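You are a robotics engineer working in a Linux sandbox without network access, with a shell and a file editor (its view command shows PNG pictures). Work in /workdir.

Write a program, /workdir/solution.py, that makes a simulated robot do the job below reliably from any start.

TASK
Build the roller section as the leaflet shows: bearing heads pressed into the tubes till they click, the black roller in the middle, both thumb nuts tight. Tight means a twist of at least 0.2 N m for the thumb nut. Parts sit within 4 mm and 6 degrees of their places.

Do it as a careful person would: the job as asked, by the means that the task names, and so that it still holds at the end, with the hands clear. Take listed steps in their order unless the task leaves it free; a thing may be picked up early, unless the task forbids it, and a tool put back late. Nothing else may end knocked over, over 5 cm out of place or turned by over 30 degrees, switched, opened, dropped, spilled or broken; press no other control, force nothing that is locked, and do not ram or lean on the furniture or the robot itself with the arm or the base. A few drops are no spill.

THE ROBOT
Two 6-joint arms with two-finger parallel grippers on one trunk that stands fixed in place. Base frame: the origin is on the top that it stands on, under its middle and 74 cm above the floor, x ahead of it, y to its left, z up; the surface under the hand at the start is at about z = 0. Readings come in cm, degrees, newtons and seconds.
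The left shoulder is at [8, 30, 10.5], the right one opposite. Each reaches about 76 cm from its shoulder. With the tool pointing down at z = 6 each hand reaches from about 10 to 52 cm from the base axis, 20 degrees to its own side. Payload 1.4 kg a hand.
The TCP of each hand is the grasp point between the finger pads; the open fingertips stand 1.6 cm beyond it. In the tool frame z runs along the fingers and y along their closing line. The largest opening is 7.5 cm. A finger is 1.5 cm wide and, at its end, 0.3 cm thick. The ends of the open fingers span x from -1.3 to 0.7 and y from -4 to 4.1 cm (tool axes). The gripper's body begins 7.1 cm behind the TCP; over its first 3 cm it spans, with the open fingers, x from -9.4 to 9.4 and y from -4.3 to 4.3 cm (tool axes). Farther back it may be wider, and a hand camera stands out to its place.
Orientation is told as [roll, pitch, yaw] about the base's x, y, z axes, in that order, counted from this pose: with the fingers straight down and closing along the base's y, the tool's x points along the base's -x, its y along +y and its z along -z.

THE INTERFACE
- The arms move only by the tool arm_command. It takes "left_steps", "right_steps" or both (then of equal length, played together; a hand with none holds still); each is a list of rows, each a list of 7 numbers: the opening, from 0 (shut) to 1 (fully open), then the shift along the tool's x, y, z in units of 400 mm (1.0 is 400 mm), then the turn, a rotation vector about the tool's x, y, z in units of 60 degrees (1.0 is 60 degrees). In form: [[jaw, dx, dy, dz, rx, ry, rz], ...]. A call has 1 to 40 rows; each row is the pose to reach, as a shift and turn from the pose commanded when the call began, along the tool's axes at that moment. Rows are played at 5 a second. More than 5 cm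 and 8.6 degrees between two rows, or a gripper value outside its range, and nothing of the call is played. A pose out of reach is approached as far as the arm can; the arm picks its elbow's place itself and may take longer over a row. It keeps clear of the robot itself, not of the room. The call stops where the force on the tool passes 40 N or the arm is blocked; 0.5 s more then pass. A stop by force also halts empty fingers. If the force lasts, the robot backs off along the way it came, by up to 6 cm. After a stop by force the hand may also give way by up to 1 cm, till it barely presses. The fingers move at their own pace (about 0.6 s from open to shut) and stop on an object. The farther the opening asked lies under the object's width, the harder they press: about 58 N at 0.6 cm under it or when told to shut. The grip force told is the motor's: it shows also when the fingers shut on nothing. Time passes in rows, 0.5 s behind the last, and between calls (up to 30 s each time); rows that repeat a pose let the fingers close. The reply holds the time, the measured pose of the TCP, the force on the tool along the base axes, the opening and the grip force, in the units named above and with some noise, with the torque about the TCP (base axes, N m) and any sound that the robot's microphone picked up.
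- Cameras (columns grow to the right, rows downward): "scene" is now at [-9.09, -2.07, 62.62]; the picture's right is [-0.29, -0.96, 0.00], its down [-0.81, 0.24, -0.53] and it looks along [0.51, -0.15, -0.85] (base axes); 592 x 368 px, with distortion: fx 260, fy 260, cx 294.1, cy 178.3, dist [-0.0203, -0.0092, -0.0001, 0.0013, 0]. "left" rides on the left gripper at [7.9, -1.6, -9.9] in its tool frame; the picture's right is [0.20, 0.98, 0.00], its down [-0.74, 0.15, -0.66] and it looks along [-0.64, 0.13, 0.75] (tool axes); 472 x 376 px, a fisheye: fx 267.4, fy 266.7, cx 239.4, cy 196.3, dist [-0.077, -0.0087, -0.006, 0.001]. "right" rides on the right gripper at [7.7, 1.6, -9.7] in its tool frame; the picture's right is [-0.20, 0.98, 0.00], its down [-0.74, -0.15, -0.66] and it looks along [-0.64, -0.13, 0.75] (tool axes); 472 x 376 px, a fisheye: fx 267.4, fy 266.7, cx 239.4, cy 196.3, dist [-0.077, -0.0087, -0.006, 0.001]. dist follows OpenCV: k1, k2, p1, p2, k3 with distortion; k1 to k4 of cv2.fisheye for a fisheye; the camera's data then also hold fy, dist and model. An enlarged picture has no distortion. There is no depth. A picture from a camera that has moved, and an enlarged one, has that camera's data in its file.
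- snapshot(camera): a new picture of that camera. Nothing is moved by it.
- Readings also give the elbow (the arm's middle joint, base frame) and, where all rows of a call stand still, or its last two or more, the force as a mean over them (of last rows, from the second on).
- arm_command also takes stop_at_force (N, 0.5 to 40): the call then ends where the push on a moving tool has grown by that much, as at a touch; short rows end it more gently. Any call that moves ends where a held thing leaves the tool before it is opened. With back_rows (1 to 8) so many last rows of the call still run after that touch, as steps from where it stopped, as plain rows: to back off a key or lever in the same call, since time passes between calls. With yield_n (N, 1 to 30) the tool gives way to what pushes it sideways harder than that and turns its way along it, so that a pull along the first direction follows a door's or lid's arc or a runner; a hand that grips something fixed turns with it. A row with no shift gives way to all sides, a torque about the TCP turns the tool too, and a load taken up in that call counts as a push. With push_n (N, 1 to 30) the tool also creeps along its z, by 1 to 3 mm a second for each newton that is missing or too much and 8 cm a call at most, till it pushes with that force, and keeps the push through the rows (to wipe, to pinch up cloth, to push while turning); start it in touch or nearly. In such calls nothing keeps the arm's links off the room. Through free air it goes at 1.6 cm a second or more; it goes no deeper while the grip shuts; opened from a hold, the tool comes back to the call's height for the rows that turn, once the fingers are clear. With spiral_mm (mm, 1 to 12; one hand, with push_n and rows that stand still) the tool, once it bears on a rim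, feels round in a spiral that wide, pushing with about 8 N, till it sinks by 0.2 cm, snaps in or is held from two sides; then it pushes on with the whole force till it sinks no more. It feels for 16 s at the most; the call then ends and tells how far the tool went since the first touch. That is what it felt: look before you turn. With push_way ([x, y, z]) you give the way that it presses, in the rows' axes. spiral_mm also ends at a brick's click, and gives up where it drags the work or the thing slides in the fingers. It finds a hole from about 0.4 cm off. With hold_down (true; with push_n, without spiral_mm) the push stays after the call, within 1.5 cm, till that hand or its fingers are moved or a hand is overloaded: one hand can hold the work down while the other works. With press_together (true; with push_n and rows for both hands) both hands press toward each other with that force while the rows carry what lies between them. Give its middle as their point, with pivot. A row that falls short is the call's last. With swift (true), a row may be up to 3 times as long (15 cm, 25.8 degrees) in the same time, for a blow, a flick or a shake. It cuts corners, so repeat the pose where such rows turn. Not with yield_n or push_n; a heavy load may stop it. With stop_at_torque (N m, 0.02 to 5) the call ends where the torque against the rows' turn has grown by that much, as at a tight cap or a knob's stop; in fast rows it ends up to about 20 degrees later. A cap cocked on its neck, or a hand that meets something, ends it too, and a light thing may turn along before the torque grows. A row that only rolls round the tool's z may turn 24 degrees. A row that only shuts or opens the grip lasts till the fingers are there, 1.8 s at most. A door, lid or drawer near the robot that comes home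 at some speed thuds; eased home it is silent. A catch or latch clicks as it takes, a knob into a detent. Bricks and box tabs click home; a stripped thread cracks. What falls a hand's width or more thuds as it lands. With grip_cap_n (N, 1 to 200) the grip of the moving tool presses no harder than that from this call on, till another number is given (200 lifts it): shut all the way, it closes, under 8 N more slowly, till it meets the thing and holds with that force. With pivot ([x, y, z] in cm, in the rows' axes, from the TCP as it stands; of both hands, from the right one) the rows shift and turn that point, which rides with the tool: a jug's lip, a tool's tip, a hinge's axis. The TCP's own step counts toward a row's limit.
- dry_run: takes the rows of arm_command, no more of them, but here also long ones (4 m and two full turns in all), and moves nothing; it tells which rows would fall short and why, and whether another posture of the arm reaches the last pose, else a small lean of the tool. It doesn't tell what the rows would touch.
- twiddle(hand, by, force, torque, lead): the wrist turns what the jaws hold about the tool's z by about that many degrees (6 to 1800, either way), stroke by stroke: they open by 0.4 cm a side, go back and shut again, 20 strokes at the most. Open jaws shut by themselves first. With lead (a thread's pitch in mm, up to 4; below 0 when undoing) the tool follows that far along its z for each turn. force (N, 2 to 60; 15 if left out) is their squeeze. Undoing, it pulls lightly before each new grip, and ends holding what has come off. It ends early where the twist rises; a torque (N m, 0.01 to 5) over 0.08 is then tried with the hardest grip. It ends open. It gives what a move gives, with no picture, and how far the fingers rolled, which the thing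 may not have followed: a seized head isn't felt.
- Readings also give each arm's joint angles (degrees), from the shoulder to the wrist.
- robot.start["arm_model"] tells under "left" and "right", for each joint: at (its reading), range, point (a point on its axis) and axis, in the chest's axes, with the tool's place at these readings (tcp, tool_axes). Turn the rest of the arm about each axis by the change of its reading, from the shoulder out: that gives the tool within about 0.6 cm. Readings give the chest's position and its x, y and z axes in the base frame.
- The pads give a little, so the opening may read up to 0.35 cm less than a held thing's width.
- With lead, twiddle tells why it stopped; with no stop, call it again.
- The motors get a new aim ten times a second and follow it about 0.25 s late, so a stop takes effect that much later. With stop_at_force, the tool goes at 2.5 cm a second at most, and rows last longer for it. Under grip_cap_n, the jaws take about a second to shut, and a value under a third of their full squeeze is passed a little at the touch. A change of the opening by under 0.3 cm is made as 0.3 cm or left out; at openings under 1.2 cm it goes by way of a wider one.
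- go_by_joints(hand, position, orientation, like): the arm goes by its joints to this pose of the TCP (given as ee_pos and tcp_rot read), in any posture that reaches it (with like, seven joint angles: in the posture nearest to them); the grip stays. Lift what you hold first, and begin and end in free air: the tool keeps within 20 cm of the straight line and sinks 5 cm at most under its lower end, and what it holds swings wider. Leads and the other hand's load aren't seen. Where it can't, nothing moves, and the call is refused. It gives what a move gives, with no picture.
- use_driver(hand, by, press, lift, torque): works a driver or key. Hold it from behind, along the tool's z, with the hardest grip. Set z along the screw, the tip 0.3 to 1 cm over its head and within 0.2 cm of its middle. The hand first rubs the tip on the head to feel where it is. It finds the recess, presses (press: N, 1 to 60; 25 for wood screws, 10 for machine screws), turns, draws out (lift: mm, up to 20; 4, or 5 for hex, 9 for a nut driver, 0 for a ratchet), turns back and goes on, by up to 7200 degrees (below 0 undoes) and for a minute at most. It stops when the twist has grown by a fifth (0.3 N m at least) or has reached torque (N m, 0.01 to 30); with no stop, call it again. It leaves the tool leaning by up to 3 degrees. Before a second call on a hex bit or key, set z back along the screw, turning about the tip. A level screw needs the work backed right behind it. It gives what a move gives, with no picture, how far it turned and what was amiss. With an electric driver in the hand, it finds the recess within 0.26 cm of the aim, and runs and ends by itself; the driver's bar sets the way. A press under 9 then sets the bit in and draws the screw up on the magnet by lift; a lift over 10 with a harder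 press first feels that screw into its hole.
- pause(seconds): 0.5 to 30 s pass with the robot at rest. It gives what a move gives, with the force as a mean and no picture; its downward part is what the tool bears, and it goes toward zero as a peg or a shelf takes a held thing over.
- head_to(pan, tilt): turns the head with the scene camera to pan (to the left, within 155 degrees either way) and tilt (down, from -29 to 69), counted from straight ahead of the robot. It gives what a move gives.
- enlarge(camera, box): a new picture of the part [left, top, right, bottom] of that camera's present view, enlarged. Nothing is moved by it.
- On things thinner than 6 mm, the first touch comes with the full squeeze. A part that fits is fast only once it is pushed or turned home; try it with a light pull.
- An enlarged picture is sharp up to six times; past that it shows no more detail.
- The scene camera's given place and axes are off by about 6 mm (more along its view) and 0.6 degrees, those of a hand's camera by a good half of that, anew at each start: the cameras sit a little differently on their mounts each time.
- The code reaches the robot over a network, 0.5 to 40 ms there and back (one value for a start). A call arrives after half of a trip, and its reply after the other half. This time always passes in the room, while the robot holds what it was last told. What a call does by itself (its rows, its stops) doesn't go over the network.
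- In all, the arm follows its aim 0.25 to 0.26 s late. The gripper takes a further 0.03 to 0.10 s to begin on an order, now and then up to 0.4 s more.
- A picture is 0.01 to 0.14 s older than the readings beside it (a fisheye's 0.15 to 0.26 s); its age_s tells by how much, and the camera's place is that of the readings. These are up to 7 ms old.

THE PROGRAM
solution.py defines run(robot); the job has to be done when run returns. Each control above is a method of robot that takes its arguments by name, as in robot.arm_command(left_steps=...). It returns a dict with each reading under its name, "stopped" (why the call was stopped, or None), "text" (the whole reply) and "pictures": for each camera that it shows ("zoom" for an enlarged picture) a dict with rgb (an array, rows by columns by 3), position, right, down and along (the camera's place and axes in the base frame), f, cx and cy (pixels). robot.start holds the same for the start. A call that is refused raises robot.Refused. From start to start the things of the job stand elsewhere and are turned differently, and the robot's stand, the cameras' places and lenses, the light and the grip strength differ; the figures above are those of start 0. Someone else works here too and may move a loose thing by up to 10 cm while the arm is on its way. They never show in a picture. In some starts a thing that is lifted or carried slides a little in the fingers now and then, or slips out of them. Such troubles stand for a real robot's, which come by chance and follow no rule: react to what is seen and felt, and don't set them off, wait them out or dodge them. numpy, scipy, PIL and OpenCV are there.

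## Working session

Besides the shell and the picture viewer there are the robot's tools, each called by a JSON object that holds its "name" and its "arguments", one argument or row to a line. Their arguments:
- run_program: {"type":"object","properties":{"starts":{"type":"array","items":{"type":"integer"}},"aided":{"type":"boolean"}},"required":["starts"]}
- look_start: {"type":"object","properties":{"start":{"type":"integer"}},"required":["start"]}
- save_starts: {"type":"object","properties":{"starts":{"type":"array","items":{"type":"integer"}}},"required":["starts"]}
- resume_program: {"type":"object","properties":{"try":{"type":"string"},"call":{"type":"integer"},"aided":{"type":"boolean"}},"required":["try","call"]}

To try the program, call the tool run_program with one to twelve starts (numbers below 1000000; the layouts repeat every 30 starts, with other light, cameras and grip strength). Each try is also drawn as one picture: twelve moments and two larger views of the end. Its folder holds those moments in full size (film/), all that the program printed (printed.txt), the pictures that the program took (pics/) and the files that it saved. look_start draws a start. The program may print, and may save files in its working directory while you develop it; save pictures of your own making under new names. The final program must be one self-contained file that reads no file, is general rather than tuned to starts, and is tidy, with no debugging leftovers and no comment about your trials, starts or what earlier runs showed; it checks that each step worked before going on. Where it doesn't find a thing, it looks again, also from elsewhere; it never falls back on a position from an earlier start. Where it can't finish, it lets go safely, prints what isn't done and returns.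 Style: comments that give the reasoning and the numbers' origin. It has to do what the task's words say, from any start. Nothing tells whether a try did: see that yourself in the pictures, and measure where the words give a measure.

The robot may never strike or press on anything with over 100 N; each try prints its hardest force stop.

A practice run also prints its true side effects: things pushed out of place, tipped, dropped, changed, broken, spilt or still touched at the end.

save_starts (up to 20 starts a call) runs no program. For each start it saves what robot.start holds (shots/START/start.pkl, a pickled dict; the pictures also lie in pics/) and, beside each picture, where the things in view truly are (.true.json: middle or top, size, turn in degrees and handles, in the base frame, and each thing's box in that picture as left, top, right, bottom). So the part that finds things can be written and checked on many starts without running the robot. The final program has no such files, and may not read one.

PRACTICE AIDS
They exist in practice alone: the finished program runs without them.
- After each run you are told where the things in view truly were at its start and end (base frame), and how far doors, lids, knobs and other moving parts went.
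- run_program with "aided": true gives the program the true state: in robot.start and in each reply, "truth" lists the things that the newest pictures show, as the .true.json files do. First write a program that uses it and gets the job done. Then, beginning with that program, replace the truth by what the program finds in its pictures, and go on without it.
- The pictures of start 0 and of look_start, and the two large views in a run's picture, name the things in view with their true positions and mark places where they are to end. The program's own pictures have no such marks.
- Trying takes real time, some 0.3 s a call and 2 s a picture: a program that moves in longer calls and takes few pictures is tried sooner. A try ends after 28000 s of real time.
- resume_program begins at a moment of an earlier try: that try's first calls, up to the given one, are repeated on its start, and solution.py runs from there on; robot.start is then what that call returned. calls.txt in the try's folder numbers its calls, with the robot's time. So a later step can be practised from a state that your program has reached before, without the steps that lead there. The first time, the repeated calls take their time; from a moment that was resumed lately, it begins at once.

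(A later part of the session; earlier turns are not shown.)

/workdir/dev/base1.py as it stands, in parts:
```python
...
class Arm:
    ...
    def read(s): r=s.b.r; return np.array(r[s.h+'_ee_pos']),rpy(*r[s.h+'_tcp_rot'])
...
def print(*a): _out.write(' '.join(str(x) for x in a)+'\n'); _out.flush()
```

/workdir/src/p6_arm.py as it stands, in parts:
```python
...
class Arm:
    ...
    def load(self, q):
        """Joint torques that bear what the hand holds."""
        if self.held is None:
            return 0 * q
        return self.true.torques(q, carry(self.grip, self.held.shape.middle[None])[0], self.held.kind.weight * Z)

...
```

```bash
cd /workdir && cat > tmp/m4.py <<'E'
import pickle,sys,numpy as np,glob,re
np.set_printoptions(precision=2,suppress=True,linewidth=200)
for d in ['runs/028_start15','runs/028_start7','runs/028_start12','runs/030_start33','runs/030_start36','runs/030_start41','runs/030_start46']:
    D=pickle.load(open(d+'/dbg.pkl','rb')); txt=open(d+'/out.txt').read(); n0=int(re.findall(r"\[(\d+)\|\d+\] CHECKPOINT done 3",txt)[0])
    tw={int(a):float(b) for a,b in re.findall(r"\[(\d+)\|\d+\]    twist \d+ \S+ (\S+)",txt)}
    last=None; print(d)
    for n in range(n0,len(D['log'])):
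        tr=D['log'][n][2].get('truth')
        if not tr: continue
        s=str([(t['centre'],t['tilt']) for t in tr if t['name']=='side guide' and 5.9<t['centre'][2]<6.6])+' nuts '+str([t['centre'][2] for t in tr if t['name']=='thumb nut' and 8<t['centre'][2]<9])
        if s!=last: print('  ',n,D['log'][n][0],tw.get(n,''),s,D['log'][n][2].get('heard') or '')
        last=s
E
python tmp/m4.py | cut -c1-170 | head -150
```

```text
runs/028_start15
   603 enlarge  [] nuts [] 
   679 arm_command  [([36.7, -30.2, 6.5], 2)] nuts [] 
   682 arm_command  [] nuts [] 
   696 arm_command  [([29.8, -21.3, 6.3], 1)] nuts [] 
   697 arm_command  [([29.9, -21.3, 6.2], 0)] nuts [] 
   721 arm_command  [([29.9, -21.3, 6.2], 0), ([34.6, -50.8, 6.5], 1)] nuts [] 
   724 arm_command  [([29.9, -21.3, 6.2], 0)] nuts [] 
   733 arm_command  [([29.9, -21.3, 6.2], 0), ([26.2, -5.2, 6.4], 1)] nuts [] 
   738 arm_command  [([29.9, -21.3, 6.2], 0), ([26.2, -5.2, 6.4], 3)] nuts [] 
   801 arm_command  [([29.8, -21.3, 6.2], 0), ([26.2, -5.2, 6.4], 3)] nuts [8.9] 
   823 arm_command -0.0 [([29.8, -21.3, 6.2], 0), ([26.2, -5.2, 6.4], 3)] nuts [8.8] 
   848 arm_command 0.04 [([29.8, -21.3, 6.2], 0), ([26.2, -5.2, 6.4], 3)] nuts [8.7] 
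   867 arm_command -0.04 [([29.8, -21.3, 6.2], 0), ([26.2, -5.2, 6.4], 3)] nuts [8.6] 
   893 arm_command -0.02 [([29.8, -21.3, 6.2], 0), ([26.2, -5.2, 6.4], 3)] nuts [8.5] 
   910 arm_command 0.09 [([29.8, -21.3, 6.2], 0), ([26.2, -5.2, 6.4], 3)] nuts [8.4] 
   935 arm_command -0.02 [([29.8, -21.3, 6.2], 0), ([26.2, -5.2, 6.4], 3)] nuts [8.3] 
   999 arm_command  [([29.8, -21.3, 6.2], 0), ([26.2, -5.2, 6.3], 3)] nuts [8.3] 
   1003 arm_command  [([29.8, -21.3, 6.2], 0), ([26.2, -5.2, 6.4], 3)] nuts [8.3] 
   1013 arm_command  [([29.8, -21.3, 6.2], 0), ([26.2, -5.2, 6.4], 3)] nuts [8.9, 8.3] 
   1036 arm_command -0.09 [([29.8, -21.3, 6.2], 0), ([26.2, -5.2, 6.4], 3)] nuts [8.8, 8.3] 
   1038 arm_command 0.04 [([29.8, -21.3, 6.2], 0), ([26.2, -5.2, 6.3], 3)] nuts [8.8, 8.3] 
   1060 arm_command 0.01 [([29.8, -21.3, 6.2], 0), ([26.2, -5.2, 6.3], 3)] nuts [8.7, 8.3] 
   1078 arm_command -0.1 [([29.8, -21.3, 6.2], 0), ([26.2, -5.2, 6.3], 3)] nuts [8.6, 8.3] 
   1102 arm_command 0.09 [([29.8, -21.3, 6.2], 0), ([26.2, -5.2, 6.3], 3)] nuts [8.5, 8.3] 
   1120 arm_command -0.05 [([29.8, -21.3, 6.2], 0), ([26.2, -5.2, 6.4], 3)] nuts [8.5, 8.3] 
   1121 arm_command -0.12 [([29.8, -21.3, 6.2], 0), ([26.2, -5.2, 6.4], 2)] nuts [8.4, 8.3] 
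   1130 arm_command 0.12 [([29.8, -21.3, 6.2], 0), ([26.2, -5.3, 6.4], 1)] nuts [8.4, 8.3] 
   1133 arm_command 0.06 [([29.8, -21.3, 6.2], 0), ([26.2, -5.3, 6.3], 1)] nuts [8.4, 8.3] 
   1147 arm_command  [([29.8, -21.3, 6.2], 0), ([26.2, -5.2, 6.2], 0)] nuts [8.4, 8.3] 
runs/028_start7
   613 enlarge  [] nuts [] 
   630 arm_command  [([37.9, -41.7, 6.4], 2)] nuts [] 
   631 pause  [([37.8, -41.6, 6.4], 2)] nuts [] 
   633 arm_command  [] nuts [] 
   649 arm_command  [([38.3, -15.5, 6.4], 4)] nuts [] 
   674 arm_command  [([38.3, -15.5, 6.4], 4), ([38.1, -47.1, 6.4], 0)] nuts [] 
   677 arm_command  [([38.3, -15.5, 6.4], 4)] nuts [] 
   700 pause  [([38.3, -15.6, 6.4], 4)] nuts [] 
   716 arm_command  [([38.3, -15.6, 6.4], 4), ([32.6, -0.1, 6.3], 1)] nuts [] 
   717 arm_command  [([38.3, -15.6, 6.4], 4), ([32.6, -0.1, 6.2], 1)] nuts [] 
   721 arm_command  [([38.3, -15.6, 6.4], 4), ([32.6, -0.1, 6.2], 0)] nuts [] 
   785 arm_command  [([38.3, -15.6, 6.4], 4), ([32.6, -0.1, 6.2], 0)] nuts [8.9] 
   814 arm_command 0.02 [([38.3, -15.6, 6.4], 4), ([32.6, -0.1, 6.2], 0)] nuts [8.8] 
   836 arm_command 0.03 [([38.3, -15.6, 6.4], 4), ([32.6, -0.1, 6.2], 0)] nuts [8.7] 
   838 arm_command -0.01 [([38.3, -15.6, 6.2], 0), ([32.6, -0.1, 6.2], 0)] nuts [8.7] 
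   860 arm_command -0.01 [([38.3, -15.6, 6.2], 0), ([32.6, -0.1, 6.2], 0)] nuts [8.6] 
   884 arm_command 0.03 [([38.3, -15.6, 6.2], 0), ([32.6, -0.1, 6.2], 0)] nuts [8.5] 
   909 arm_command 0.01 [([38.3, -15.6, 6.2], 0), ([32.6, -0.1, 6.2], 0)] nuts [8.4] 
   939 arm_command 0.01 [([38.3, -15.6, 6.2], 0), ([32.6, -0.1, 6.2], 0)] nuts [8.3] 
   1005 arm_command  [([38.3, -15.6, 6.2], 0), ([32.6, -0.1, 6.2], 0)] nuts [8.3, 8.9] 
   1028 arm_command 0.07 [([38.3, -15.6, 6.2], 0), ([32.6, -0.1, 6.2], 0)] nuts [8.3, 8.8] 
   1051 arm_command -0.02 [([38.3, -15.6, 6.2], 0), ([32.6, -0.1, 6.2], 0)] nuts [8.3, 8.7] 
   1068 arm_command 0.04 [([38.3, -15.6, 6.2], 0), ([32.6, -0.1, 6.2], 0)] nuts [8.3, 8.6] 
   1090 arm_command -0.04 [([38.3, -15.6, 6.2], 0), ([32.6, -0.1, 6.2], 0)] nuts [8.3, 8.5] 
   1107 arm_command 0.0 [([38.3, -15.6, 6.2], 0), ([32.6, -0.1, 6.2], 0)] nuts [8.3, 8.4] 
   1130 arm_command -0.03 [([38.3, -15.6, 6.2], 0), ([32.6, -0.1, 6.2], 0)] nuts [8.3, 8.3] 
runs/028_start12
   567 enlarge  [] nuts [] 
   584 arm_command  [([37.1, -29.8, 6.4], 0)] nuts [] 
   587 arm_command  [] nuts [] 
   604 arm_command  [([40.0, -6.9, 6.3], 1)] nuts [] 
   605 arm_command  [([40.0, -6.9, 6.4], 1)] nuts [] 
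   609 arm_command  [([40.0, -6.9, 6.2], 0)] nuts [] 
   642 arm_command  [([40.0, -6.9, 6.2], 0), ([39.5, 9.5, 6.5], 1)] nuts [] 
   643 arm_command  [([40.0, -6.9, 6.2], 0)] nuts [] 
   647 arm_command  [([40.0, -6.9, 6.2], 0), ([39.5, 9.6, 6.3], 4)] nuts [] 
   702 arm_command  [([40.0, -6.9, 6.2], 0), ([39.5, 9.6, 6.3], 4)] nuts [8.9] 
   732 arm_command -0.02 [([40.0, -6.9, 6.2], 0), ([39.5, 9.6, 6.3], 4)] nuts [8.8] 
   758 arm_command -0.04 [([40.0, -6.9, 6.2], 0), ([39.5, 9.6, 6.3], 4)] nuts [8.7] 
   790 arm_command -0.02 [([40.0, -6.9, 6.2], 0), ([39.5, 9.6, 6.3], 4)] nuts [8.6] 
   816 arm_command -0.05 [([40.0, -6.9, 6.2], 0), ([39.5, 9.6, 6.3], 4)] nuts [8.5] 
   849 arm_command 0.03 [([40.0, -6.9, 6.2], 0), ([39.5, 9.6, 6.3], 4)] nuts [8.4] 
   881 arm_command 0.01 [([40.0, -6.9, 6.2], 0), ([39.5, 9.6, 6.3], 4)] nuts [8.3] 
   955 arm_command  [([40.0, -6.9, 6.2], 0), ([39.5, 9.6, 6.3], 4)] nuts [8.3, 8.9] 
   978 arm_command 0.0 [([40.0, -6.9, 6.2], 0), ([39.5, 9.6, 6.3], 4)] nuts [8.3, 8.8] 
   1001 arm_command 0.0 [([40.0, -6.9, 6.2], 0), ([39.5, 9.6, 6.3], 4)] nuts [8.3, 8.7] 
   1018 arm_command 0.04 [([40.0, -6.9, 6.2], 0), ([39.5, 9.6, 6.3], 4)] nuts [8.3, 8.6] 
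   1042 arm_command -0.0 [([40.0, -6.9, 6.2], 0), ([39.5, 9.6, 6.3], 4)] nuts [8.3, 8.5] 
   1044 arm_command 0.03 [([40.0, -6.9, 6.2], 0), ([39.4, 9.6, 6.3], 4)] nuts [8.3, 8.5] 
   1054 arm_command 0.09 [([40.0, -6.9, 6.2], 0), ([39.4, 9.6, 6.3], 3)] nuts [8.3, 8.5] 
   1056 arm_command 0.08 [([40.0, -6.9, 6.2], 0), ([39.4, 9.6, 6.2], 0)] nuts [8.3, 8.5] 
   1060 arm_command -0.04 [([40.0, -6.9, 6.2], 0), ([39.4, 9.6, 6.2], 0)] nuts [8.3, 8.4] 
   1083 arm_command -0.06 [([40.0, -6.9, 6.2], 0), ([39.4, 9.6, 6.2], 0)] nuts [8.3, 8.3] 
runs/030_start33
   623 enlarge  [] nuts [] 
   640 arm_command  [([31.7, -36.2, 6.4], 1)] nuts [] 
   643 arm_command  [] nuts [] 
   657 arm_command  [([34.8, -12.7, 6.5], 0)] nuts [] 
   658 arm_command  [([34.8, -12.7, 6.5], 1)] nuts [] 
   661 arm_command  [([34.9, -12.7, 6.5], 1)] nuts [] 
   662 arm_command  [([34.9, -12.7, 6.4], 4)] nuts [] 
   682 arm_command  [([34.9, -12.7, 6.4], 4), ([37.5, -42.4, 6.3], 0)] nuts [] 
   685 arm_command  [([34.9, -12.7, 6.4], 4)] nuts [] 
   724 arm_command  [([34.9, -12.7, 6.4], 4), ([33.7, 3.7, 6.2], 0)] nuts [] 
   761 arm_command  [([34.9, -12.7, 6.4], 4), ([33.7, 3.7, 6.2], 0)] nuts [8.9] 
   783 arm_command -0.01 [([34.9, -12.7, 6.4], 4), ([33.7, 3.7, 6.2], 0)] nuts [8.8] 
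   804 arm_command 0.03 [([34.9, -12.7, 6.4], 4), ([33.7, 3.7, 6.2], 0)] nuts [8.7] 
   822 arm_command -0.04 [([34.9, -12.7, 6.4], 4), ([33.7, 3.7, 6.2], 0)] nuts [8.6] 
   845 arm_command -0.07 [([34.9, -12.7, 6.4], 4), ([33.7, 3.7, 6.2], 0)] nuts [8.5] 
   848 arm_command 0.04 [([34.9, -12.7, 6.3], 4), ([33.7, 3.7, 6.2], 0)] nuts [8.5] 
   854 arm_command -0.0 [([35.0, -12.7, 6.3], 4), ([33.7, 3.7, 6.2], 0)] nuts [8.5] 
   860 arm_command 0.13 [([35.0, -12.7, 6.3], 3), ([33.7, 3.7, 6.2], 0)] nuts [8.5] 
   862 arm_command -0.02 [([34.9, -12.8, 6.2], 0), ([33.7, 3.7, 6.2], 0)] nuts [8.5] 
   871 arm_command -0.02 [([34.9, -12.8, 6.2], 0), ([33.7, 3.7, 6.2], 0)] nuts [8.4] 
   887 arm_command -0.02 [([34.9, -12.8, 6.2], 0), ([33.7, 3.7, 6.2], 0)] nuts [8.3] 
   964 arm_command  [([34.9, -12.8, 6.2], 0), ([33.7, 3.7, 6.2], 0)] nuts [8.3, 8.9] 
   987 arm_command 0.0 [([34.9, -12.8, 6.2], 0), ([33.7, 3.7, 6.2], 0)] nuts [8.3, 8.8] 
   1013 arm_command 0.04 [([34.9, -12.8, 6.2], 0), ([33.7, 3.7, 6.2], 0)] nuts [8.3, 8.7] 
   1030 arm_command 0.03 [([34.9, -12.8, 6.2], 0), ([33.7, 3.7, 6.2], 0)] nuts [8.3, 8.6] 
   1058 arm_command 0.05 [([34.9, -12.8, 6.2], 0), ([33.7, 3.7, 6.2], 0)] nuts [8.3, 8.5] 
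   1076 arm_command -0.1 [([34.9, -12.8, 6.2], 0), ([33.7, 3.7, 6.2], 0)] nuts [8.3, 8.4] 
   1102 arm_command 0.06 [([34.9, -12.8, 6.2], 0), ([33.7, 3.7, 6.2], 0)] nuts [8.3, 8.3] 
runs/030_start36
   690 enlarge  [] nuts [] 
   760 arm_command  [([29.8, -15.0, 6.4], 4)] nuts [] 
   784 arm_command  [([32.9, -40.5, 6.4], 3), ([29.8, -15.0, 6.4], 4)] nuts [] 
   787 arm_command  [([29.8, -15.0, 6.4], 4)] nuts [] 
   798 arm_command  [([27.2, 1.1, 6.5], 0), ([29.8, -15.0, 6.4], 4)] nuts [] 
   800 pause  [([27.2, 1.2, 6.5], 0), ([29.8, -15.0, 6.4], 4)] nuts [] 
   803 arm_command  [([27.2, 1.2, 6.3], 3), ([29.8, -15.0, 6.4], 4)] nuts [] 
   831 arm_command  [([27.2, 1.2, 6.3], 4), ([29.8, -15.0, 6.4], 4)] nuts [8.9] 
   853 arm_command 0.05 [([27.2, 1.2, 6.3], 4), ([29.8, -15.0, 6.4], 4)] nuts [8.8] 
   878 arm_command 0.04 [([27.2, 1.2, 6.3], 4), ([29.8, -15.0, 6.4], 4)] nuts [8.7] 
   896 arm_command 0.07 [([27.2, 1.2, 6.3], 4), ([29.8, -15.0, 6.4], 4)] nuts [8.6] 
   919 arm_command 0.02 [([27.2, 1.2, 6.3], 4), ([29.8, -15.0, 6.4], 4)] nuts [8.5] 
   933 arm_command 0.03 [([27.2, 1.3, 6.2], 0), ([29.8, -15.0, 6.4], 4)] nuts [8.5] 
   937 arm_command 0.0 [([27.2, 1.3, 6.2], 0), ([29.8, -15.0, 6.4], 4)] nuts [8.4] 
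   962 arm_command -0.02 [([27.2, 1.3, 6.2], 0), ([29.8, -15.0, 6.4], 4)] nuts [8.3] 
   969 arm_command  [([27.2, 1.3, 6.2], 0), ([29.8, -15.1, 6.2], 0)] nuts [8.3] 
   1021 arm_command  [([27.2, 1.3, 6.2], 0), ([29.8, -15.1, 6.2], 0)] nuts [8.3, 8.9] 
   1044 arm_command 0.12 [([27.2, 1.3, 6.2], 0), ([29.8, -15.1, 6.2], 0)] nuts [8.3, 8.8] 
   1070 arm_command -0.01 [([27.2, 1.3, 6.2], 0), ([29.8, -15.1, 6.2], 0)] nuts [8.3, 8.7] 
   1089 arm_command 0.04 [([27.2, 1.3, 6.2], 0), ([29.8, -15.1, 6.2], 0)] nuts [8.3, 8.6] 
   1115 arm_command -0.05 [([27.2, 1.3, 6.2], 0), ([29.8, -15.1, 6.2], 0)] nuts [8.3, 8.5] 
   1133 arm_command 0.04 [([27.2, 1.3, 6.2], 0), ([29.8, -15.1, 6.2], 0)] nuts [8.3, 8.4] 
   1158 arm_command 0.01 [([27.2, 1.3, 6.2], 0), ([29.8, -15.1, 6.2], 0)] nuts [8.3, 8.3] 
runs/030_start41
   727 enlarge  [] nuts [] 
   744 arm_command  [([42.5, -48.8, 6.3], 0)] nuts [] 
   747 arm_command  [] nuts [] 
   761 arm_command  [([34.7, -13.9, 6.2], 0)] nuts [] 
   785 arm_command  [([35.5, -40.1, 6.5], 0), ([34.7, -13.9, 6.2], 0)] nuts [] 
   788 arm_command  [([34.7, -13.9, 6.2], 0)] nuts [] 
   808 arm_command  [([34.1, 2.6, 6.5], 0), ([34.7, -13.9, 6.2], 0)] nuts [] 
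   813 arm_command  [([34.1, 2.6, 6.4], 3), ([34.7, -13.9, 6.2], 0)] nuts [] 
   861 arm_command  [([34.1, 2.6, 6.4], 3), ([34.7, -13.9, 6.2], 0)] nuts [8.9] 
   862 arm_command  [([34.1, 2.6, 6.4], 4), ([34.7, -13.9, 6.2], 0)] nuts [8.9] 
   884 arm_command 0.07 [([34.1, 2.6, 6.4], 4), ([34.7, -13.9, 6.2], 0)] nuts [8.8] 
   908 arm_command 0.01 [([34.1, 2.6, 6.4], 4), ([34.7, -13.9, 6.2], 0)] nuts [8.7] 
```

```bash
cd /workdir && grep -H "descent .* tube" runs/028_*/out.txt runs/030_*/out.txt | grep -v start44 | sed 's/runs\///; s/\/out.txt//' | python -c "
import sys,re,numpy as np
n=0
for l in sys.stdin:
    a=re.search(r'tube \[(.*?)\]',l).group(1).split(); a=np.array(a,float); n+=1
    if max(a[2],a[5])>.6: print(l.strip()[:150])
print(n)"; cat > tmp/m5.py <<'E'
import pickle,sys,numpy as np,glob,re
D=pickle.load(open('runs/030_start44/dbg.pkl','rb'))
for n in range(395,421):
    name,k,r=D['log'][n]; tr=r.get('truth')
    print(n,name,r.get('right_contact_force'),r.get('right_moment'),[(t['centre'],t['tilt'],t['yaw']) for t in tr or [] if ('rubber' in t['name'] or 'head' in t['name']) and abs(t['centre'][1]+13)<2.5])
E
python tmp/m5.py
```

```text
028_start10:[428|782]   descent black tube [-0.01  0.2   1.8  -0.    0.29  0.14] [0.8, -2.7, 1.8]
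028_start12:[545|992]   descent steel tube [ 0.07  0.24  1.49  0.1   0.33 -0.15] [-1.4, -0.7, 5.7]
028_start15:[572|1012]   descent steel tube [-0.07 -0.32 -0.05 -0.08 -0.23  1.53] [-0.7, 1.8, 5.1]
028_start15:[585|1032]   descent steel tube [-0.06 -0.3   1.11 -0.04 -0.28  1.89] [1.0, -2.1, 0.0]
028_start19:[636|1134]   descent steel tube [-0.01  0.28  0.11  0.    0.2   1.72] [1.5, -0.8, -1.7]
028_start3:[435|804]   descent black tube [ 0.15 -0.21  1.77  0.1  -0.25  0.75] [1.2, -0.4, 1.6]
028_start3:[448|825]   descent black tube [-0.04 -0.28  1.74 -0.03 -0.32  0.62] [1.6, -0.7, 0.6]
028_start3:[461|844]   descent black tube [-0.01 -0.49  1.73 -0.   -0.51  0.89] [1.9, -0.5, 0.5]
028_start3:[474|864]   descent black tube [ 0.09 -0.17  1.89  0.05 -0.2   1.04] [2.1, -0.9, 0.7]
028_start3:[489|890]   descent black tube [ 0.06 -0.06  0.91 -0.02 -0.09  1.75] [2.0, -2.2, 0.7]
028_start3:[502|908]   descent black tube [-0.05 -0.07  1.7  -0.02 -0.08  1.21] [1.4, -0.9, -1.6]
028_start3:[538|962]   descent black tube [-0.09  0.38  0.46 -0.08  0.33  1.77] [1.5, -4.3, 1.6]
028_start3:[551|982]   descent black tube [-0.05  0.36  0.06 -0.07  0.27  1.72] [1.6, -3.1, 2.5]
028_start3:[564|1003]   descent black tube [-0.01  0.18  0.07 -0.04  0.09  1.73] [1.9, -2.1, 2.1]
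028_start4:[438|781]   descent black tube [ 0.25 -0.25  1.75  0.26 -0.26  1.27] [1.2, -0.1, -0.1]
028_start4:[451|802]   descent black tube [ 0.22 -0.25  1.84  0.26 -0.26  1.29] [0.4, 0.6, -1.3]
028_start6:[408|794]   descent steel tube [-0.02 -0.18  1.6  -0.   -0.27 -0.05] [0.4, 3.0, 5.4]
028_start6:[421|816]   descent steel tube [ 0.09 -0.2   1.87  0.14 -0.28  0.21] [2.7, -3.0, 0.5]
028_start7:[411|735]   descent black tube [-0.04 -0.03  0.85  0.01  0.02 -0.18] [-0.3, 2.5, 4.3]
028_start7:[424|758]   descent black tube [-0.11  0.16  1.65 -0.15  0.25 -0.07] [-0.1, -0.3, 3.6]
030_start30:[481|854]   descent black tube [ 0.18  0.9   1.38 -0.    0.78  3.33] [-0.2, 0.7, 6.8]
030_start30:[513|900]   descent black tube [-0.2  -0.28  1.62 -0.27 -0.29  1.02] [1.3, 2.3, 1.2]
030_start30:[544|942]   descent black tube [-0.04 -0.44  1.76  0.11 -0.45  1.3 ] [1.9, -1.3, -0.8]
030_start30:[562|968]   descent black tube [-0.14 -0.52  1.68 -0.15 -0.53  1.23] [1.6, -0.1, 0.1]
030_start30:[575|990]   descent black tube [-0.2  -0.7   1.79 -0.   -0.71  1.3 ] [1.0, -0.6, -0.2]
030_start31:[584|1036]   descent black tube [-0.03  0.31  1.82 -0.07  0.36  0.74] [-0.2, -2.2, 2.1]
030_start31:[758|1346]   descent steel tube [-0.    0.15  1.76  0.01  0.24  0.15] [-1.1, -1.0, 7.1]
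030_start33:[369|674]   descent black tube [-0.02 -0.31  0.66  0.05 -0.25  1.85] [1.4, 0.6, 1.6]
030_start33:[382|694]   descent black tube [-0.02 -0.46  0.87  0.04 -0.42  1.82] [0.4, -0.1, -1.2]
030_start33:[404|723]   descent black tube [ 0.16 -0.61  1.13  0.04 -0.6   1.82] [1.5, -1.1, -1.3]
030_start33:[424|752]   descent black tube [-0.03 -0.14  1.74 -0.05 -0.06  0.18] [2.1, -4.2, 1.6]
030_start33:[437|771]   descent black tube [-0.   -0.16  1.64  0.   -0.07  0.02] [-0.1, 1.2, 1.9]
030_start34:[440|770]   descent black tube [-0.06  0.22  0.98 -0.16  0.19  1.79] [2.4, -3.3, 0.9]
030_start36:[409|750]   descent black tube [-0.14  0.17  1.69 -0.14  0.25  0.05] [1.5, -2.7, 3.8]
030_start36:[650|1167]   descent steel tube [-0.06 -0.26  0.05 -0.1  -0.17  1.66] [-0.6, 2.8, 4.8]
030_start36:[663|1188]   descent steel tube [ 0.05 -0.44  0.01 -0.03 -0.36  1.68] [-0.7, 2.2, 5.3]
030_start40:[440|818]   descent black tube [-0.09  0.15  1.7  -0.08  0.24  0.07] [-1.2, -1.3, 7.3]
030_start40:[453|839]   descent black tube [-0.06 -0.31  1.12 -0.09 -0.3   1.69] [1.1, 0.3, 0.6]
030_start40:[605|1127]   descent steel tube [-0.2   0.09  1.76 -0.24  0.16  0.24] [1.4, -2.3, -0.3]
030_start41:[539|985]   descent black tube [-0.08 -0.39  1.03 -0.   -0.36  1.89] [3.1, 2.8, 3.3]
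030_start41:[561|1017]   descent black tube [-0.96 -0.59  1.35 -1.06 -0.57  2.1 ] [2.0, -0.1, 2.6]
030_start41:[667|1172]   descent steel tube [-0.03 -0.27  1.55 -0.   -0.34  0.08] [-0.5, -1.2, -2.1]
030_start41:[689|1203]   descent steel tube [-0.14  0.16  1.07 -0.03  0.15  1.7 ] [1.6, -3.2, -1.2]
030_start41:[711|1232]   descent steel tube [-0.03  0.22  1.25  0.02  0.2   1.85] [1.6, -2.8, -3.3]
030_start46:[389|687]   descent black tube [ 0.02 -0.32  0.21 -0.05 -0.22  1.79] [2.3, -1.6, 1.9]
030_start48:[221|403]   descent steel tube [-0.14  0.11  1.66 -0.18  0.19  0.05] [0.5, -1.2, 6.3]
030_start48:[517|938]   descent steel tube [-0.03  0.14  1.73  0.07  0.23  0.13] [-1.9, -2.5, 5.1]
104
395 snapshot None None []
396 arm_command [-1.3, -0.1, 5.7] [0.0, 0.54, 0.03] [([25.0, -13.4, 7.0], 94, 107.0), ([32.0, -14.0, 6.6], 94, -101.0), ([18.0, -12.7, 7.5], 86, 86.0)]
397 pause [-0.6, -0.1, 5.5] [-0.04, 0.53, 0.05] [([25.1, -13.3, 7.0], 94, 107.0), ([32.0, -14.0, 6.6], 94, -101.0), ([18.1, -12.7, 7.5], 86, 86.0)]
398 snapshot None None [([25.1, -13.3, 7.0], 94, 107.0), ([32.0, -14.0, 6.6], 94, -101.0), ([18.1, -12.7, 7.5], 86, 86.0)]
399 arm_command [-0.2, -1.9, 5.3] [0.03, 0.56, 0.08] [([25.1, -13.1, 7.0], 93, 108.0), ([32.1, -13.7, 6.6], 93, -100.0), ([18.1, -12.6, 7.4], 86, 86.0)]
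400 arm_command [0.2, 0.2, 4.3] [0.03, 0.5, 0.05] [([25.1, -13.1, 6.9], 95, 115.0), ([32.1, -13.7, 6.3], 95, -103.0), ([18.2, -12.6, 7.4], 85, 87.0)]
401 arm_command [0.6, 0.0, 4.3] [0.02, 0.52, 0.08] [([25.2, -13.2, 6.6], 97, 122.0), ([32.2, -13.8, 5.8], 97, -106.0), ([18.2, -12.5, 7.4], 83, 87.0)]
402 arm_command [-0.5, -0.7, 2.8] [0.01, 0.44, 0.09] [([25.2, -13.2, 6.6], 97, 124.0), ([32.2, -13.8, 5.7], 97, -107.0), ([18.3, -12.5, 7.4], 83, 87.0)]
403 arm_command [-1.8, -2.3, 1.1] [0.01, 0.37, 0.1] [([25.3, -13.1, 6.6], 97, 124.0), ([32.2, -13.8, 5.7], 97, -107.0), ([18.3, -12.5, 7.4], 83, 87.0)]
404 arm_command [-0.7, -1.8, 2.2] [-0.01, 0.5, 0.1] [([25.3, -13.1, 6.5], 98, 126.0), ([32.3, -13.8, 5.5], 98, -108.0), ([18.4, -12.4, 7.4], 82, 86.0)]
405 arm_command [-1.7, -0.7, -0.9] [0.01, -0.15, -0.05] [([26.0, -12.7, 6.6], 96, 116.0), ([33.0, -13.4, 5.8], 96, -106.0), ([19.0, -12.0, 7.3], 84, 86.0)]
406 pause [-1.2, 0.2, -1.6] [0.0, -0.03, -0.02] [([26.0, -12.7, 6.6], 96, 116.0), ([33.0, -13.4, 5.8], 96, -106.0), ([19.0, -12.0, 7.3], 84, 86.0)]
407 snapshot None None [([26.0, -12.7, 6.6], 96, 116.0), ([33.0, -13.4, 5.8], 96, -106.0), ([19.0, -12.0, 7.3], 84, 86.0)]
408 arm_command [1.4, 1.5, -3.4] [-0.02, 0.08, 0.01] [([25.9, -12.6, 6.1], 90, 86.0), ([32.9, -13.3, 6.0], 90, -97.0), ([18.9, -11.8, 6.1], 90, 84.0)]
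409 arm_command [1.3, 1.3, -4.7] [0.02, 0.01, 0.02] [([25.9, -12.5, 6.2], 90, 85.0), ([32.9, -13.3, 6.2], 90, -96.0), ([18.9, -11.8, 6.2], 90, 84.0)]
410 arm_command [0.2, 1.7, -3.9] [0.03, 0.01, -0.08] [([25.9, -12.6, 6.3], 90, 84.0), ([32.9, -13.3, 6.3], 90, -96.0), ([18.9, -11.8, 6.3], 90, 84.0)]
411 arm_command [0.8, 0.7, -4.0] [0.02, 0.01, 0.02] [([25.9, -12.6, 6.3], 90, 84.0), ([32.9, -13.3, 6.3], 90, -96.0), ([18.9, -11.9, 6.3], 90, 84.0)]
412 arm_command [1.0, 0.7, -3.4] [0.03, -0.01, -0.01] [([25.9, -12.6, 6.4], 90, 84.0), ([32.9, -13.3, 6.4], 90, -95.0), ([18.9, -11.9, 6.4], 90, 84.0)]
413 arm_command [0.7, 0.0, -3.2] [0.06, 0.03, -0.01] [([25.9, -12.6, 6.4], 90, 84.0), ([32.9, -13.3, 6.4], 90, -95.0), ([18.9, -11.9, 6.4], 90, 84.0)]
414 arm_command [-5.5, 0.1, 8.9] [-0.01, -0.54, -0.12] [([26.0, -12.7, 5.0], 82, 46.0), ([32.9, -13.3, 5.9], 82, -82.0), ([18.7, -12.0, 4.1], 90, 87.0)]
415 arm_command [-3.0, -0.5, 6.3] [0.1, -0.21, -0.06] [([26.0, -12.7, 4.9], 82, 45.0), ([32.9, -13.4, 5.9], 82, -82.0), ([18.7, -12.0, 4.1], 90, 86.0)]
416 pause [-1.6, -1.6, 5.0] [0.08, 0.08, -0.03] [([26.0, -12.7, 4.9], 82, 45.0), ([32.9, -13.4, 5.9], 82, -82.0), ([18.7, -12.0, 4.1], 90, 86.0)]
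417 enlarge None None [([26.0, -12.7, 4.9], 82, 45.0), ([32.9, -13.4, 5.9], 82, -82.0), ([18.7, -12.0, 4.1], 90, 86.0)]
418 arm_command [-1.4, -0.9, -5.4] [0.0, -0.02, -0.03] [([26.1, -12.8, 6.5], 89, 76.0), ([33.1, -13.5, 6.7], 89, -94.0), ([18.0, -12.0, 5.8], 109, 81.0)]
419 pause [-1.6, -0.2, -4.1] [0.03, -0.01, -0.04] [([26.1, -12.8, 6.5], 89, 77.0), ([33.1, -13.5, 6.7], 89, -94.0), ([18.0, -12.0, 5.8], 109, 81.0)]
420 snapshot None None [([26.1, -12.8, 6.5], 89, 77.0), ([33.1, -13.5, 6.7], 89, -94.0), ([18.0, -12.0, 5.8], 109, 81.0)]
```

```bash
cd /workdir && f(){ echo "=== $1"; grep -v "settle\|stops so far" runs/030_start$1/out.txt | grep -B$3 -A$4 "$2" | cut -c1-210; }; f 40 "SETBACK the frame" 3 3 | head -30; f 34 "SETBACK" 8 1; f 36 "SETBACK no free" 10 6
```

```text
=== 40
[14|12] SETBACK the frame is not in sight
[24|28] SETBACK the frame is not in sight
[34|44] frame 0.87 [36.45 -2.69  0.35] [0.99 0.13 0.01]
[34|44] found frame 0.88 [41.42 35.15  2.65] 
[34|44] found black tube 1.25 [27.59 21.74  3.8 ] err[1.39 1.14 0.1 ] t90
=== 34
[289|520]   sight black tube 0.80 0.72 83 [-0.06  0.04 -0.03] 0.31 err[-0.28 -0.65  1.16] t0
[289|520] CHECKPOINT pressed
[289|520] plans [4.3  3.89 4.62 4.86 4.49 5.1 ]
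[289|520] hover left black tube 3.35 [29.17 15.74  3.79] [ 0.   -1.    0.01] [-0.01  0.14 -0.99]
[292|532]   sight black tube 0.82 0.70 83 [-0.03 -0.01  0.  ] 0.06 err[-0.12 -1.47  0.01] t89
[297|541] pick right bearing head [ 37.61 -26.86   3.13] 0.81 3.68 [-0.5   0.    2.62] [ 0.5   0.   -0.87]
[300|547]   sight bearing head 0.93 0.86 154 [ 0.08 -0.09  0.05] 0.62 err[-0.3  -0.65  0.07] t0
[303|552]   took bearing head 2.22 1.00 [-0.03 -0.   -0.1 ]
[306|557] SETBACK the fingers missed the bearing head
[320|571]   sight frame 0.74 0.80 517 [-0.08  0.03  0.17] 0.21 err[-0.36 -0.49  0.26] t0
--
[320|571]   sight thumb nut 0.85 1.00 75 [-0.4   0.06  0.13] 0.33 err[-0.14 -0.37  0.15] t0
[320|571]   sight frame 0.86 0.93 97 [ 0.02 -0.02 -0.03] 0.08 err[ -1.98 -29.45  -3.83] t0
[320|571]   sight frame 0.79 0.91 97 [-0.02  0.05 -0.02] 0.21 err[-1.13 28.54 -3.82] t0
[320|571]   sight frame 0.84 1.00 84 [-0.52 -0.22  0.66] 1.25 err[ 4.1  36.23 -1.1 ] t0
[320|571] plans [4.3  3.89 4.62 4.86 4.49 5.1 ]
[320|571] pick right bearing head [ 37.7  -26.95   3.17] 0.81 3.68 [-0.5   0.    2.62] [ 0.5   0.   -0.87]
[323|585]   sight bearing head 0.94 0.83 153 [ 0.07 -0.08  0.  ] 0.07 err[-0.33 -0.63  0.07] t0
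[328|592]   took bearing head 2.22 1.00 [-0.03  0.02 -0.13]
[331|596] SETBACK the fingers missed the bearing head
[343|603]   sight frame 0.75 0.78 517 [-0.09  0.03  0.18] 0.21 err[-0.36 -0.49  0.27] t0
=== 36
[80|136] plans [8.1  6.6  5.06]
[80|136] pick right bearing head [ 43.91 -26.17   3.11] 0.80 2.48 [-0.34  0.    2.69] [ 0.34  0.   -0.94]
[83|147]   sight bearing head 0.95 0.79 145 [0.14 0.04 0.07] 0.31 err[0.05 0.77 0.09] t0
[86|152]   took bearing head 0.86 1.00 [-0.07 -0.09 -0.02]
[89|156]   sight bearing head 0.94 0.93 120 [-0.05 -0.02 -0.06] 0.14 err[0.07 0.77 0.13] t1
[89|156] pick left steel tube [32.49 14.73  3.72] 1.02 2.57 [0.  0.  1.5] [-0.94  0.   -0.34]
[92|164]   sight steel tube 0.83 0.97 149 [-0.09 -0.08  0.03] 0.21 err[-0.4   0.65  0.05] t90
[95|169]   took steel tube 4.94 5.00 [-0.    0.05 -0.05]
[98|173]   sight steel tube 0.79 0.83 142 [-0.05 -0.02 -0.02] 0.23 err[-0.32  0.62  0.16] t89
[98|173] hover left steel tube 2.40 [14.   9.   6.5] [0. 0. 1.] [ 0.91 -0.24 -0.34]
[98|173] SETBACK no free way for the left arm
[114|201]   sight frame 0.78 0.69 377 [-0.07  0.01  0.12] 0.11 err[-0.26  0.69  0.21] t0
[114|201]   sight frame 0.92 0.86 84 [-0.21 -0.14  0.32] 0.78 err[ 8.58 34.62 -0.64] t0
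[114|201]   sight black tube 0.94 1.00 137 [ 0.01  0.01 -0.01] 0.09 err[-0.35  0.67  0.08] t90
[114|201]   sight steel tube 0.88 0.79 133 [-0.02 -0.    0.02] 0.02 err[-0.3   0.78  0.06] t90
[114|201]   sight bearing head 0.80 0.93 152 [ 0.06 -0.05 -0.13] 0.45 err[-0.1   0.51 -0.12] t0
[114|201]   sight bearing head 0.75 0.84 150 [ 0.08 -0.05 -0.11] 0.33 err[-0.03  0.6  -0.1 ] t0
```

```bash
cd /workdir && f(){ echo "=== $1"; grep -v "settle\|stops so far" runs/030_start$1/out.txt | grep -B$3 -A$4 "$2" | cut -c1-210; };  f 41 "SETBACK no hand" 9 3; f 31 "SETBACK" 75 3 | grep -v "sight"; f 48 "SETBACK the left" 8 22
```

```text
=== 41
[606|1072]   sight side guide 0.97 1.00 182 [-0.07  0.06  0.08] 0.28 err[-0.37 -0.95  0.15] t0
[606|1072]   sight side guide 0.98 0.95 182 [-0.12  0.11  0.17] 0.19 err[-0.3  -0.78  0.21] t0
[606|1072]   sight thumb nut 0.82 1.00 76 [-0.41  0.48  0.2 ] 0.77 err[ 0.81 -0.74  0.23] t0
[606|1072]   sight frame 0.90 1.00 88 [ 0.05  0.02 -0.05] 0.16 err[ 3.84 26.72 -3.85] t0
[606|1072]   sight frame 0.80 0.92 102 [ 0.02 -0.02 -0.02] 0.05 err[  1.54 -30.28  -3.82] t0
[606|1072]   sight frame 0.85 0.94 84 [-0.49 -0.3   0.63] 1.21 err[ 8.78 34.57 -1.12] t0
[606|1072]   sight steel tube 0.70 0.86 218 [-0.05 -0.03  0.07] 0.17 err[ 0.61 -0.98  0.11] t90
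[606|1072]   sight thumb nut 0.80 1.00 78 [-0.07 -0.05  0.09] 0.28 err[ 1.03 -0.77  0.1 ] t0
[609|1084] found steel tube 0.94 [43.27  5.29  2.33] err[ 0.77 -1.01 -0.17] t90
[609|1084] SETBACK no hand can get at the steel tube
[621|1095]   sight frame 0.71 0.86 699 [-0.09 -0.02  0.21] 0.23 err[ 0.35 -0.77  0.3 ] t0
[621|1095]   sight side guide 0.97 1.00 182 [-0.07  0.07  0.08] 0.28 err[-0.37 -0.95  0.15] t0
[621|1095]   sight side guide 0.98 0.95 182 [-0.12  0.11  0.16] 0.20 err[-0.29 -0.78  0.21] t0
[621|1095]   sight thumb nut 0.82 1.00 76 [-0.4   0.48  0.2 ] 0.68 err[ 0.81 -0.73  0.23] t0
[621|1095]   sight frame 0.90 1.00 88 [ 0.05  0.02 -0.05] 0.16 err[ 3.84 26.72 -3.85] t0
[621|1095]   sight frame 0.80 0.91 102 [ 0.01 -0.02 -0.01] 0.06 err[  1.54 -30.28  -3.81] t0
[621|1095]   sight frame 0.85 0.97 84 [-0.49 -0.3   0.63] 1.21 err[ 8.78 34.57 -1.12] t0
[621|1095]   sight thumb nut 0.77 1.00 79 [-0.07 -0.06  0.09] 0.31 err[ 1.03 -0.78  0.1 ] t0
[621|1095]   sight steel tube 0.69 0.84 218 [-0.01 -0.19 -0.04] 1.39 err[ 0.59 -0.98  0.14] t90
[624|1107] found steel tube 1.00 [43.2   5.36  2.34] err[ 0.7  -0.94 -0.16] t90
[624|1107] SETBACK no hand can get at the steel tube
[636|1117]   sight frame 0.71 0.86 699 [-0.1  -0.02  0.21] 0.24 err[ 0.34 -0.77  0.3 ] t0
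[636|1117]   sight side guide 0.98 1.00 182 [-0.07  0.06  0.08] 0.28 err[-0.37 -0.95  0.15] t0
[636|1117]   sight side guide 0.98 0.95 182 [-0.12  0.11  0.17] 0.18 err[-0.3  -0.78  0.21] t0
=== 31
[71|136] cal right 0.73 296 [-0.04  0.1   0.02  0.    0.   -0.  ]
[71|136] errors right [-0.13  0.14 -0.64  2.5  -0.5  -0.3   0.39 -0.01 -0.47 -0.06 -0.67 -0.    0.18 -0.01 -0.42 -0.13  0.01 -0.03] 0.54
[80|143] CHECKPOINT calibrated
[80|143] plans [5.3  5.51 5.79 5.25 7.16 6.26]
[80|143] pick right bearing head [ 40.47 -38.8    3.12] 0.80 3.34 [-0.34  0.    2.69] [ 0.34  0.   -0.94]
[86|158]   took bearing head 0.86 1.00 [-0.04 -0.1  -0.15]
[89|162] pick left steel tube [33.97  8.26  3.76] 7.51 1.91 [0. 0. 3.] [ 0.98  0.   -0.17]
[98|177]   took steel tube 4.93 5.00 [ 0.36 -0.23  0.22]
[101|181] hover left steel tube 12.97 [33.97  8.26  3.76] [-0.03  1.    0.01] [ 0.01 -0.28 -0.96]
[111|197] pick left steel tube [33.98  8.05  3.74] 7.01 5.13 [ 0.   0.  -4.5] [-1.  0. -0.]
[120|212]   took steel tube 4.90 5.00 [-0.19  0.1   0.29]
[123|216] hover left steel tube 10.12 [12.    1.    2.49] [-1.  0.  0.] [ 0.01 -0.01 -1.  ]
[131|234] pick left steel tube [11.9   1.28  2.43] 1.99 1.91 [ 0.  0. -3.] [-0.98  0.    0.17]
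[137|241]   took steel tube 4.90 5.00 [-0.13  0.26 -0.04]
[140|245] hover left steel tube 1.10 [ 16.  -11.    6.5] [ 0. -0. -1.] [ 0.27 -0.95 -0.18]
[149|264] hover right bearing head 2.65 [ 15.95 -11.09  12.89] [-0.    0.02  1.  ] [ 0.17  0.28 -0.94]
[158|276]   descent bearing head [-0.05 -0.02  0.14] [0.6, 0.1, 1.8]
[159|278]   push 10 [ 15.87 -11.09  13.19] [1.8, 0.5, 8.7] 
[160|279]   push 18 [ 15.77 -11.11  12.96] [-0.5, -0.6, 17.9] 
[161|281]   > arm_command heard: snap
[161|281]   push 24 [ 15.64 -11.32  12.58] [0.2, -2.0, 24.9] snap
[168|297] CHECKPOINT pressed
[168|297] plans [4.61 4.27 5.09 4.11 5.66 5.39]
[168|297] hover left steel tube 34.01 [16.    2.17  2.49] [-0. -1.  0.] [ 0.02  0.16 -0.99]
[176|316] pick left steel tube [15.95  0.96  2.46] 0.38 8.37 [0. 0. 0.] [1. 0. 0.]
[183|328]   took steel tube 4.93 5.00 [0.07 0.05 0.04]
[186|332] hover left steel tube 11.01 [33.97  8.26  3.76] [ 0.03 -1.   -0.01] [-0.01  0.02 -1.  ]
[194|347] pick left steel tube [33.94  7.17  3.65] 0.76 9.91 [0. 0. 0.] [0.98 0.   0.17]
[200|358]   took steel tube 4.90 5.00 [-0.05  0.03 -0.04]
[203|362] hover left steel tube 10.07 [33.97  8.26  3.76] [ 0.03 -1.   -0.01] [-0.   -0.16 -0.99]
[211|375] pick left steel tube [33.82  7.3   3.7 ] 0.69 9.91 [0. 0. 0.] [0.98 0.   0.17]
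[217|386]   took steel tube 4.86 5.00 [ 0.05 -0.02 -0.18]
[220|390] hover left steel tube 10.60 [33.97  8.26  3.76] [ 0.03 -1.   -0.01] [ 0.   -0.17 -0.99]
[228|404] pick left steel tube [33.83  7.28  3.68] 0.73 9.91 [0. 0. 0.] [0.98 0.   0.17]
[234|414]   took steel tube 4.93 5.00 [ 0.15  0.09 -0.09]
[237|419] hover left steel tube 10.08 [33.97  8.26  3.76] [ 0.03 -1.   -0.01] [ 0.   -0.16 -0.99]
[245|433] pick left steel tube [33.72  7.29  3.69] 0.71 9.91 [0. 0. 0.] [0.98 0.   0.17]
[254|446]   took steel tube 4.90 5.00 [-0.01  0.09 -0.2 ]
[257|450] hover left steel tube 10.47 [33.97  8.26  3.76] [ 0.03 -1.   -0.01] [-0.   -0.17 -0.99]
[265|463] pick left steel tube [33.77  7.3   3.67] 0.75 9.91 [0. 0. 0.] [0.98 0.   0.17]
[272|475]   took steel tube 4.90 5.00 [ 0.06 -0.02  0.02]
[275|479] SETBACK the steel tube could not be fetched
=== 48
[167|310]   sight bearing head 0.96 0.89 132 [ 0.    0.01 -0.  ] 0.09 err[-0.41 -0.81  0.1 ] t1
[167|310]   sight steel tube 0.72 0.62 64 [-0.02 -0.15  0.28] 0.70 err[-0.46 -0.87 -1.16] t2
[172|317]   sight bearing head 0.94 0.97 122 [ 0.    0.01 -0.  ] 0.08 err[-0.56 -0.78 -0.03] t1
[172|317]   descent bearing head [-0.1   0.08  0.18] [2.0, 1.8, 1.5]
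[173|318]   push 10 [43.86 -7.14 15.46] [0.5, 1.2, 9.8] 
[174|320]   push 18 [43.67 -7.27 15.23] [0.7, 1.4, 15.8] 
[175|321]   > arm_command heard: snap
[175|321]   push 24 [43.56 -7.44 14.85] [0.5, 1.4, 21.0] snap
[181|338] SETBACK the left arm stopped: stopped in row 16 (left hand): the arm was blocked; the commanded pose is now the measured one
[195|352]   sight frame 0.77 0.95 373 [-0.04  0.    0.08] 0.05 err[-0.47 -0.56  0.17] t0
[195|352]   sight frame 0.96 1.00 42 [-0.21 -0.16  0.26] 1.21 err[16.82 34.97 -1.18] t0
[195|352]   sight black tube 0.89 0.97 143 [-0.    0.01 -0.03] 0.04 err[-0.25 -0.6   0.07] t90
[195|352]   sight steel tube 0.83 0.75 139 [ 0.12  0.05 -0.17] 0.27 err[-0.05 -0.63 -0.13] t90
[195|352]   sight side guide 0.98 1.00 182 [-0.14  0.09  0.17] 0.17 err[-0.75 -0.65  0.23] t0
[195|352]   sight side guide 0.97 1.00 182 [-0.12  0.1   0.16] 0.46 err[-0.83 -0.59  0.29] t0
[195|352]   sight bearing head 0.89 0.97 143 [ 0.2  -0.1  -0.38] 0.14 err[-0.35 -0.66 -0.37] t32
[195|352]   sight bearing head 0.78 0.85 149 [ 0.1  -0.06 -0.15] 0.49 err[-0.47 -0.72 -0.14] t0
[195|352]   sight bearing head 0.76 0.82 150 [ 0.1  -0.03 -0.13] 0.31 err[-0.37 -0.74 -0.13] t0
[195|352]   sight bearing head 0.74 0.89 151 [ 0.1  -0.04 -0.1 ] 0.11 err[-0.4  -0.82 -0.11] t0
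[195|352]   sight thumb nut 0.81 1.00 77 [-0.1  -0.08  0.13] 0.27 err[-0.25 -0.62  0.15] t0
[195|352]   sight frame 0.68 0.97 74 [ 0.01  0.02 -0.05] 0.12 err[11.4  27.5  -3.85] t0
[195|352]   sight frame 0.77 0.96 97 [ 0.04 -0.02 -0.06] 0.12 err[ 11.05 -27.61  -3.86] t0
[195|352] hover left steel tube 2.19 [37.62 23.37  3.73] [-0. -1. -0.] [ 0.    0.17 -0.99]
[198|366]   sight steel tube 0.81 0.62 90 [-0.03  0.07  0.04] 0.12 err[-0.25 -0.58  0.11] t90
[203|376] pick left steel tube [37.59 23.32  3.75] 0.76 0.47 [0. 0. 0.] [0.98 0.   0.17]
[206|378]   sight steel tube 0.72 0.92 189 [0.06 0.   0.12] 0.06 err[-0.15 -0.68  0.17] t90
[210|385]   took steel tube 4.93 5.00 [-0.02  0.01 -0.06]
[213|389]   sight steel tube 0.84 0.77 167 [-0.02  0.03 -0.  ] 0.09 err[-0.1  -0.6   0.25] t90
[213|389] hover left steel tube 0.45 [32.96  0.96  4.1 ] [ 0.02 -1.    0.  ] [ 0.   -0.17 -0.99]
[216|394]   sight steel tube 0.71 0.54 167 [-0.03 -0.    0.  ] 0.08 err[-0.3  -0.55  0.09] t91
[216|394]   sight frame 0.80 1.00 120 [0.17 0.04 0.03] 0.23 err[-0.27 -0.51  0.12] t0
```

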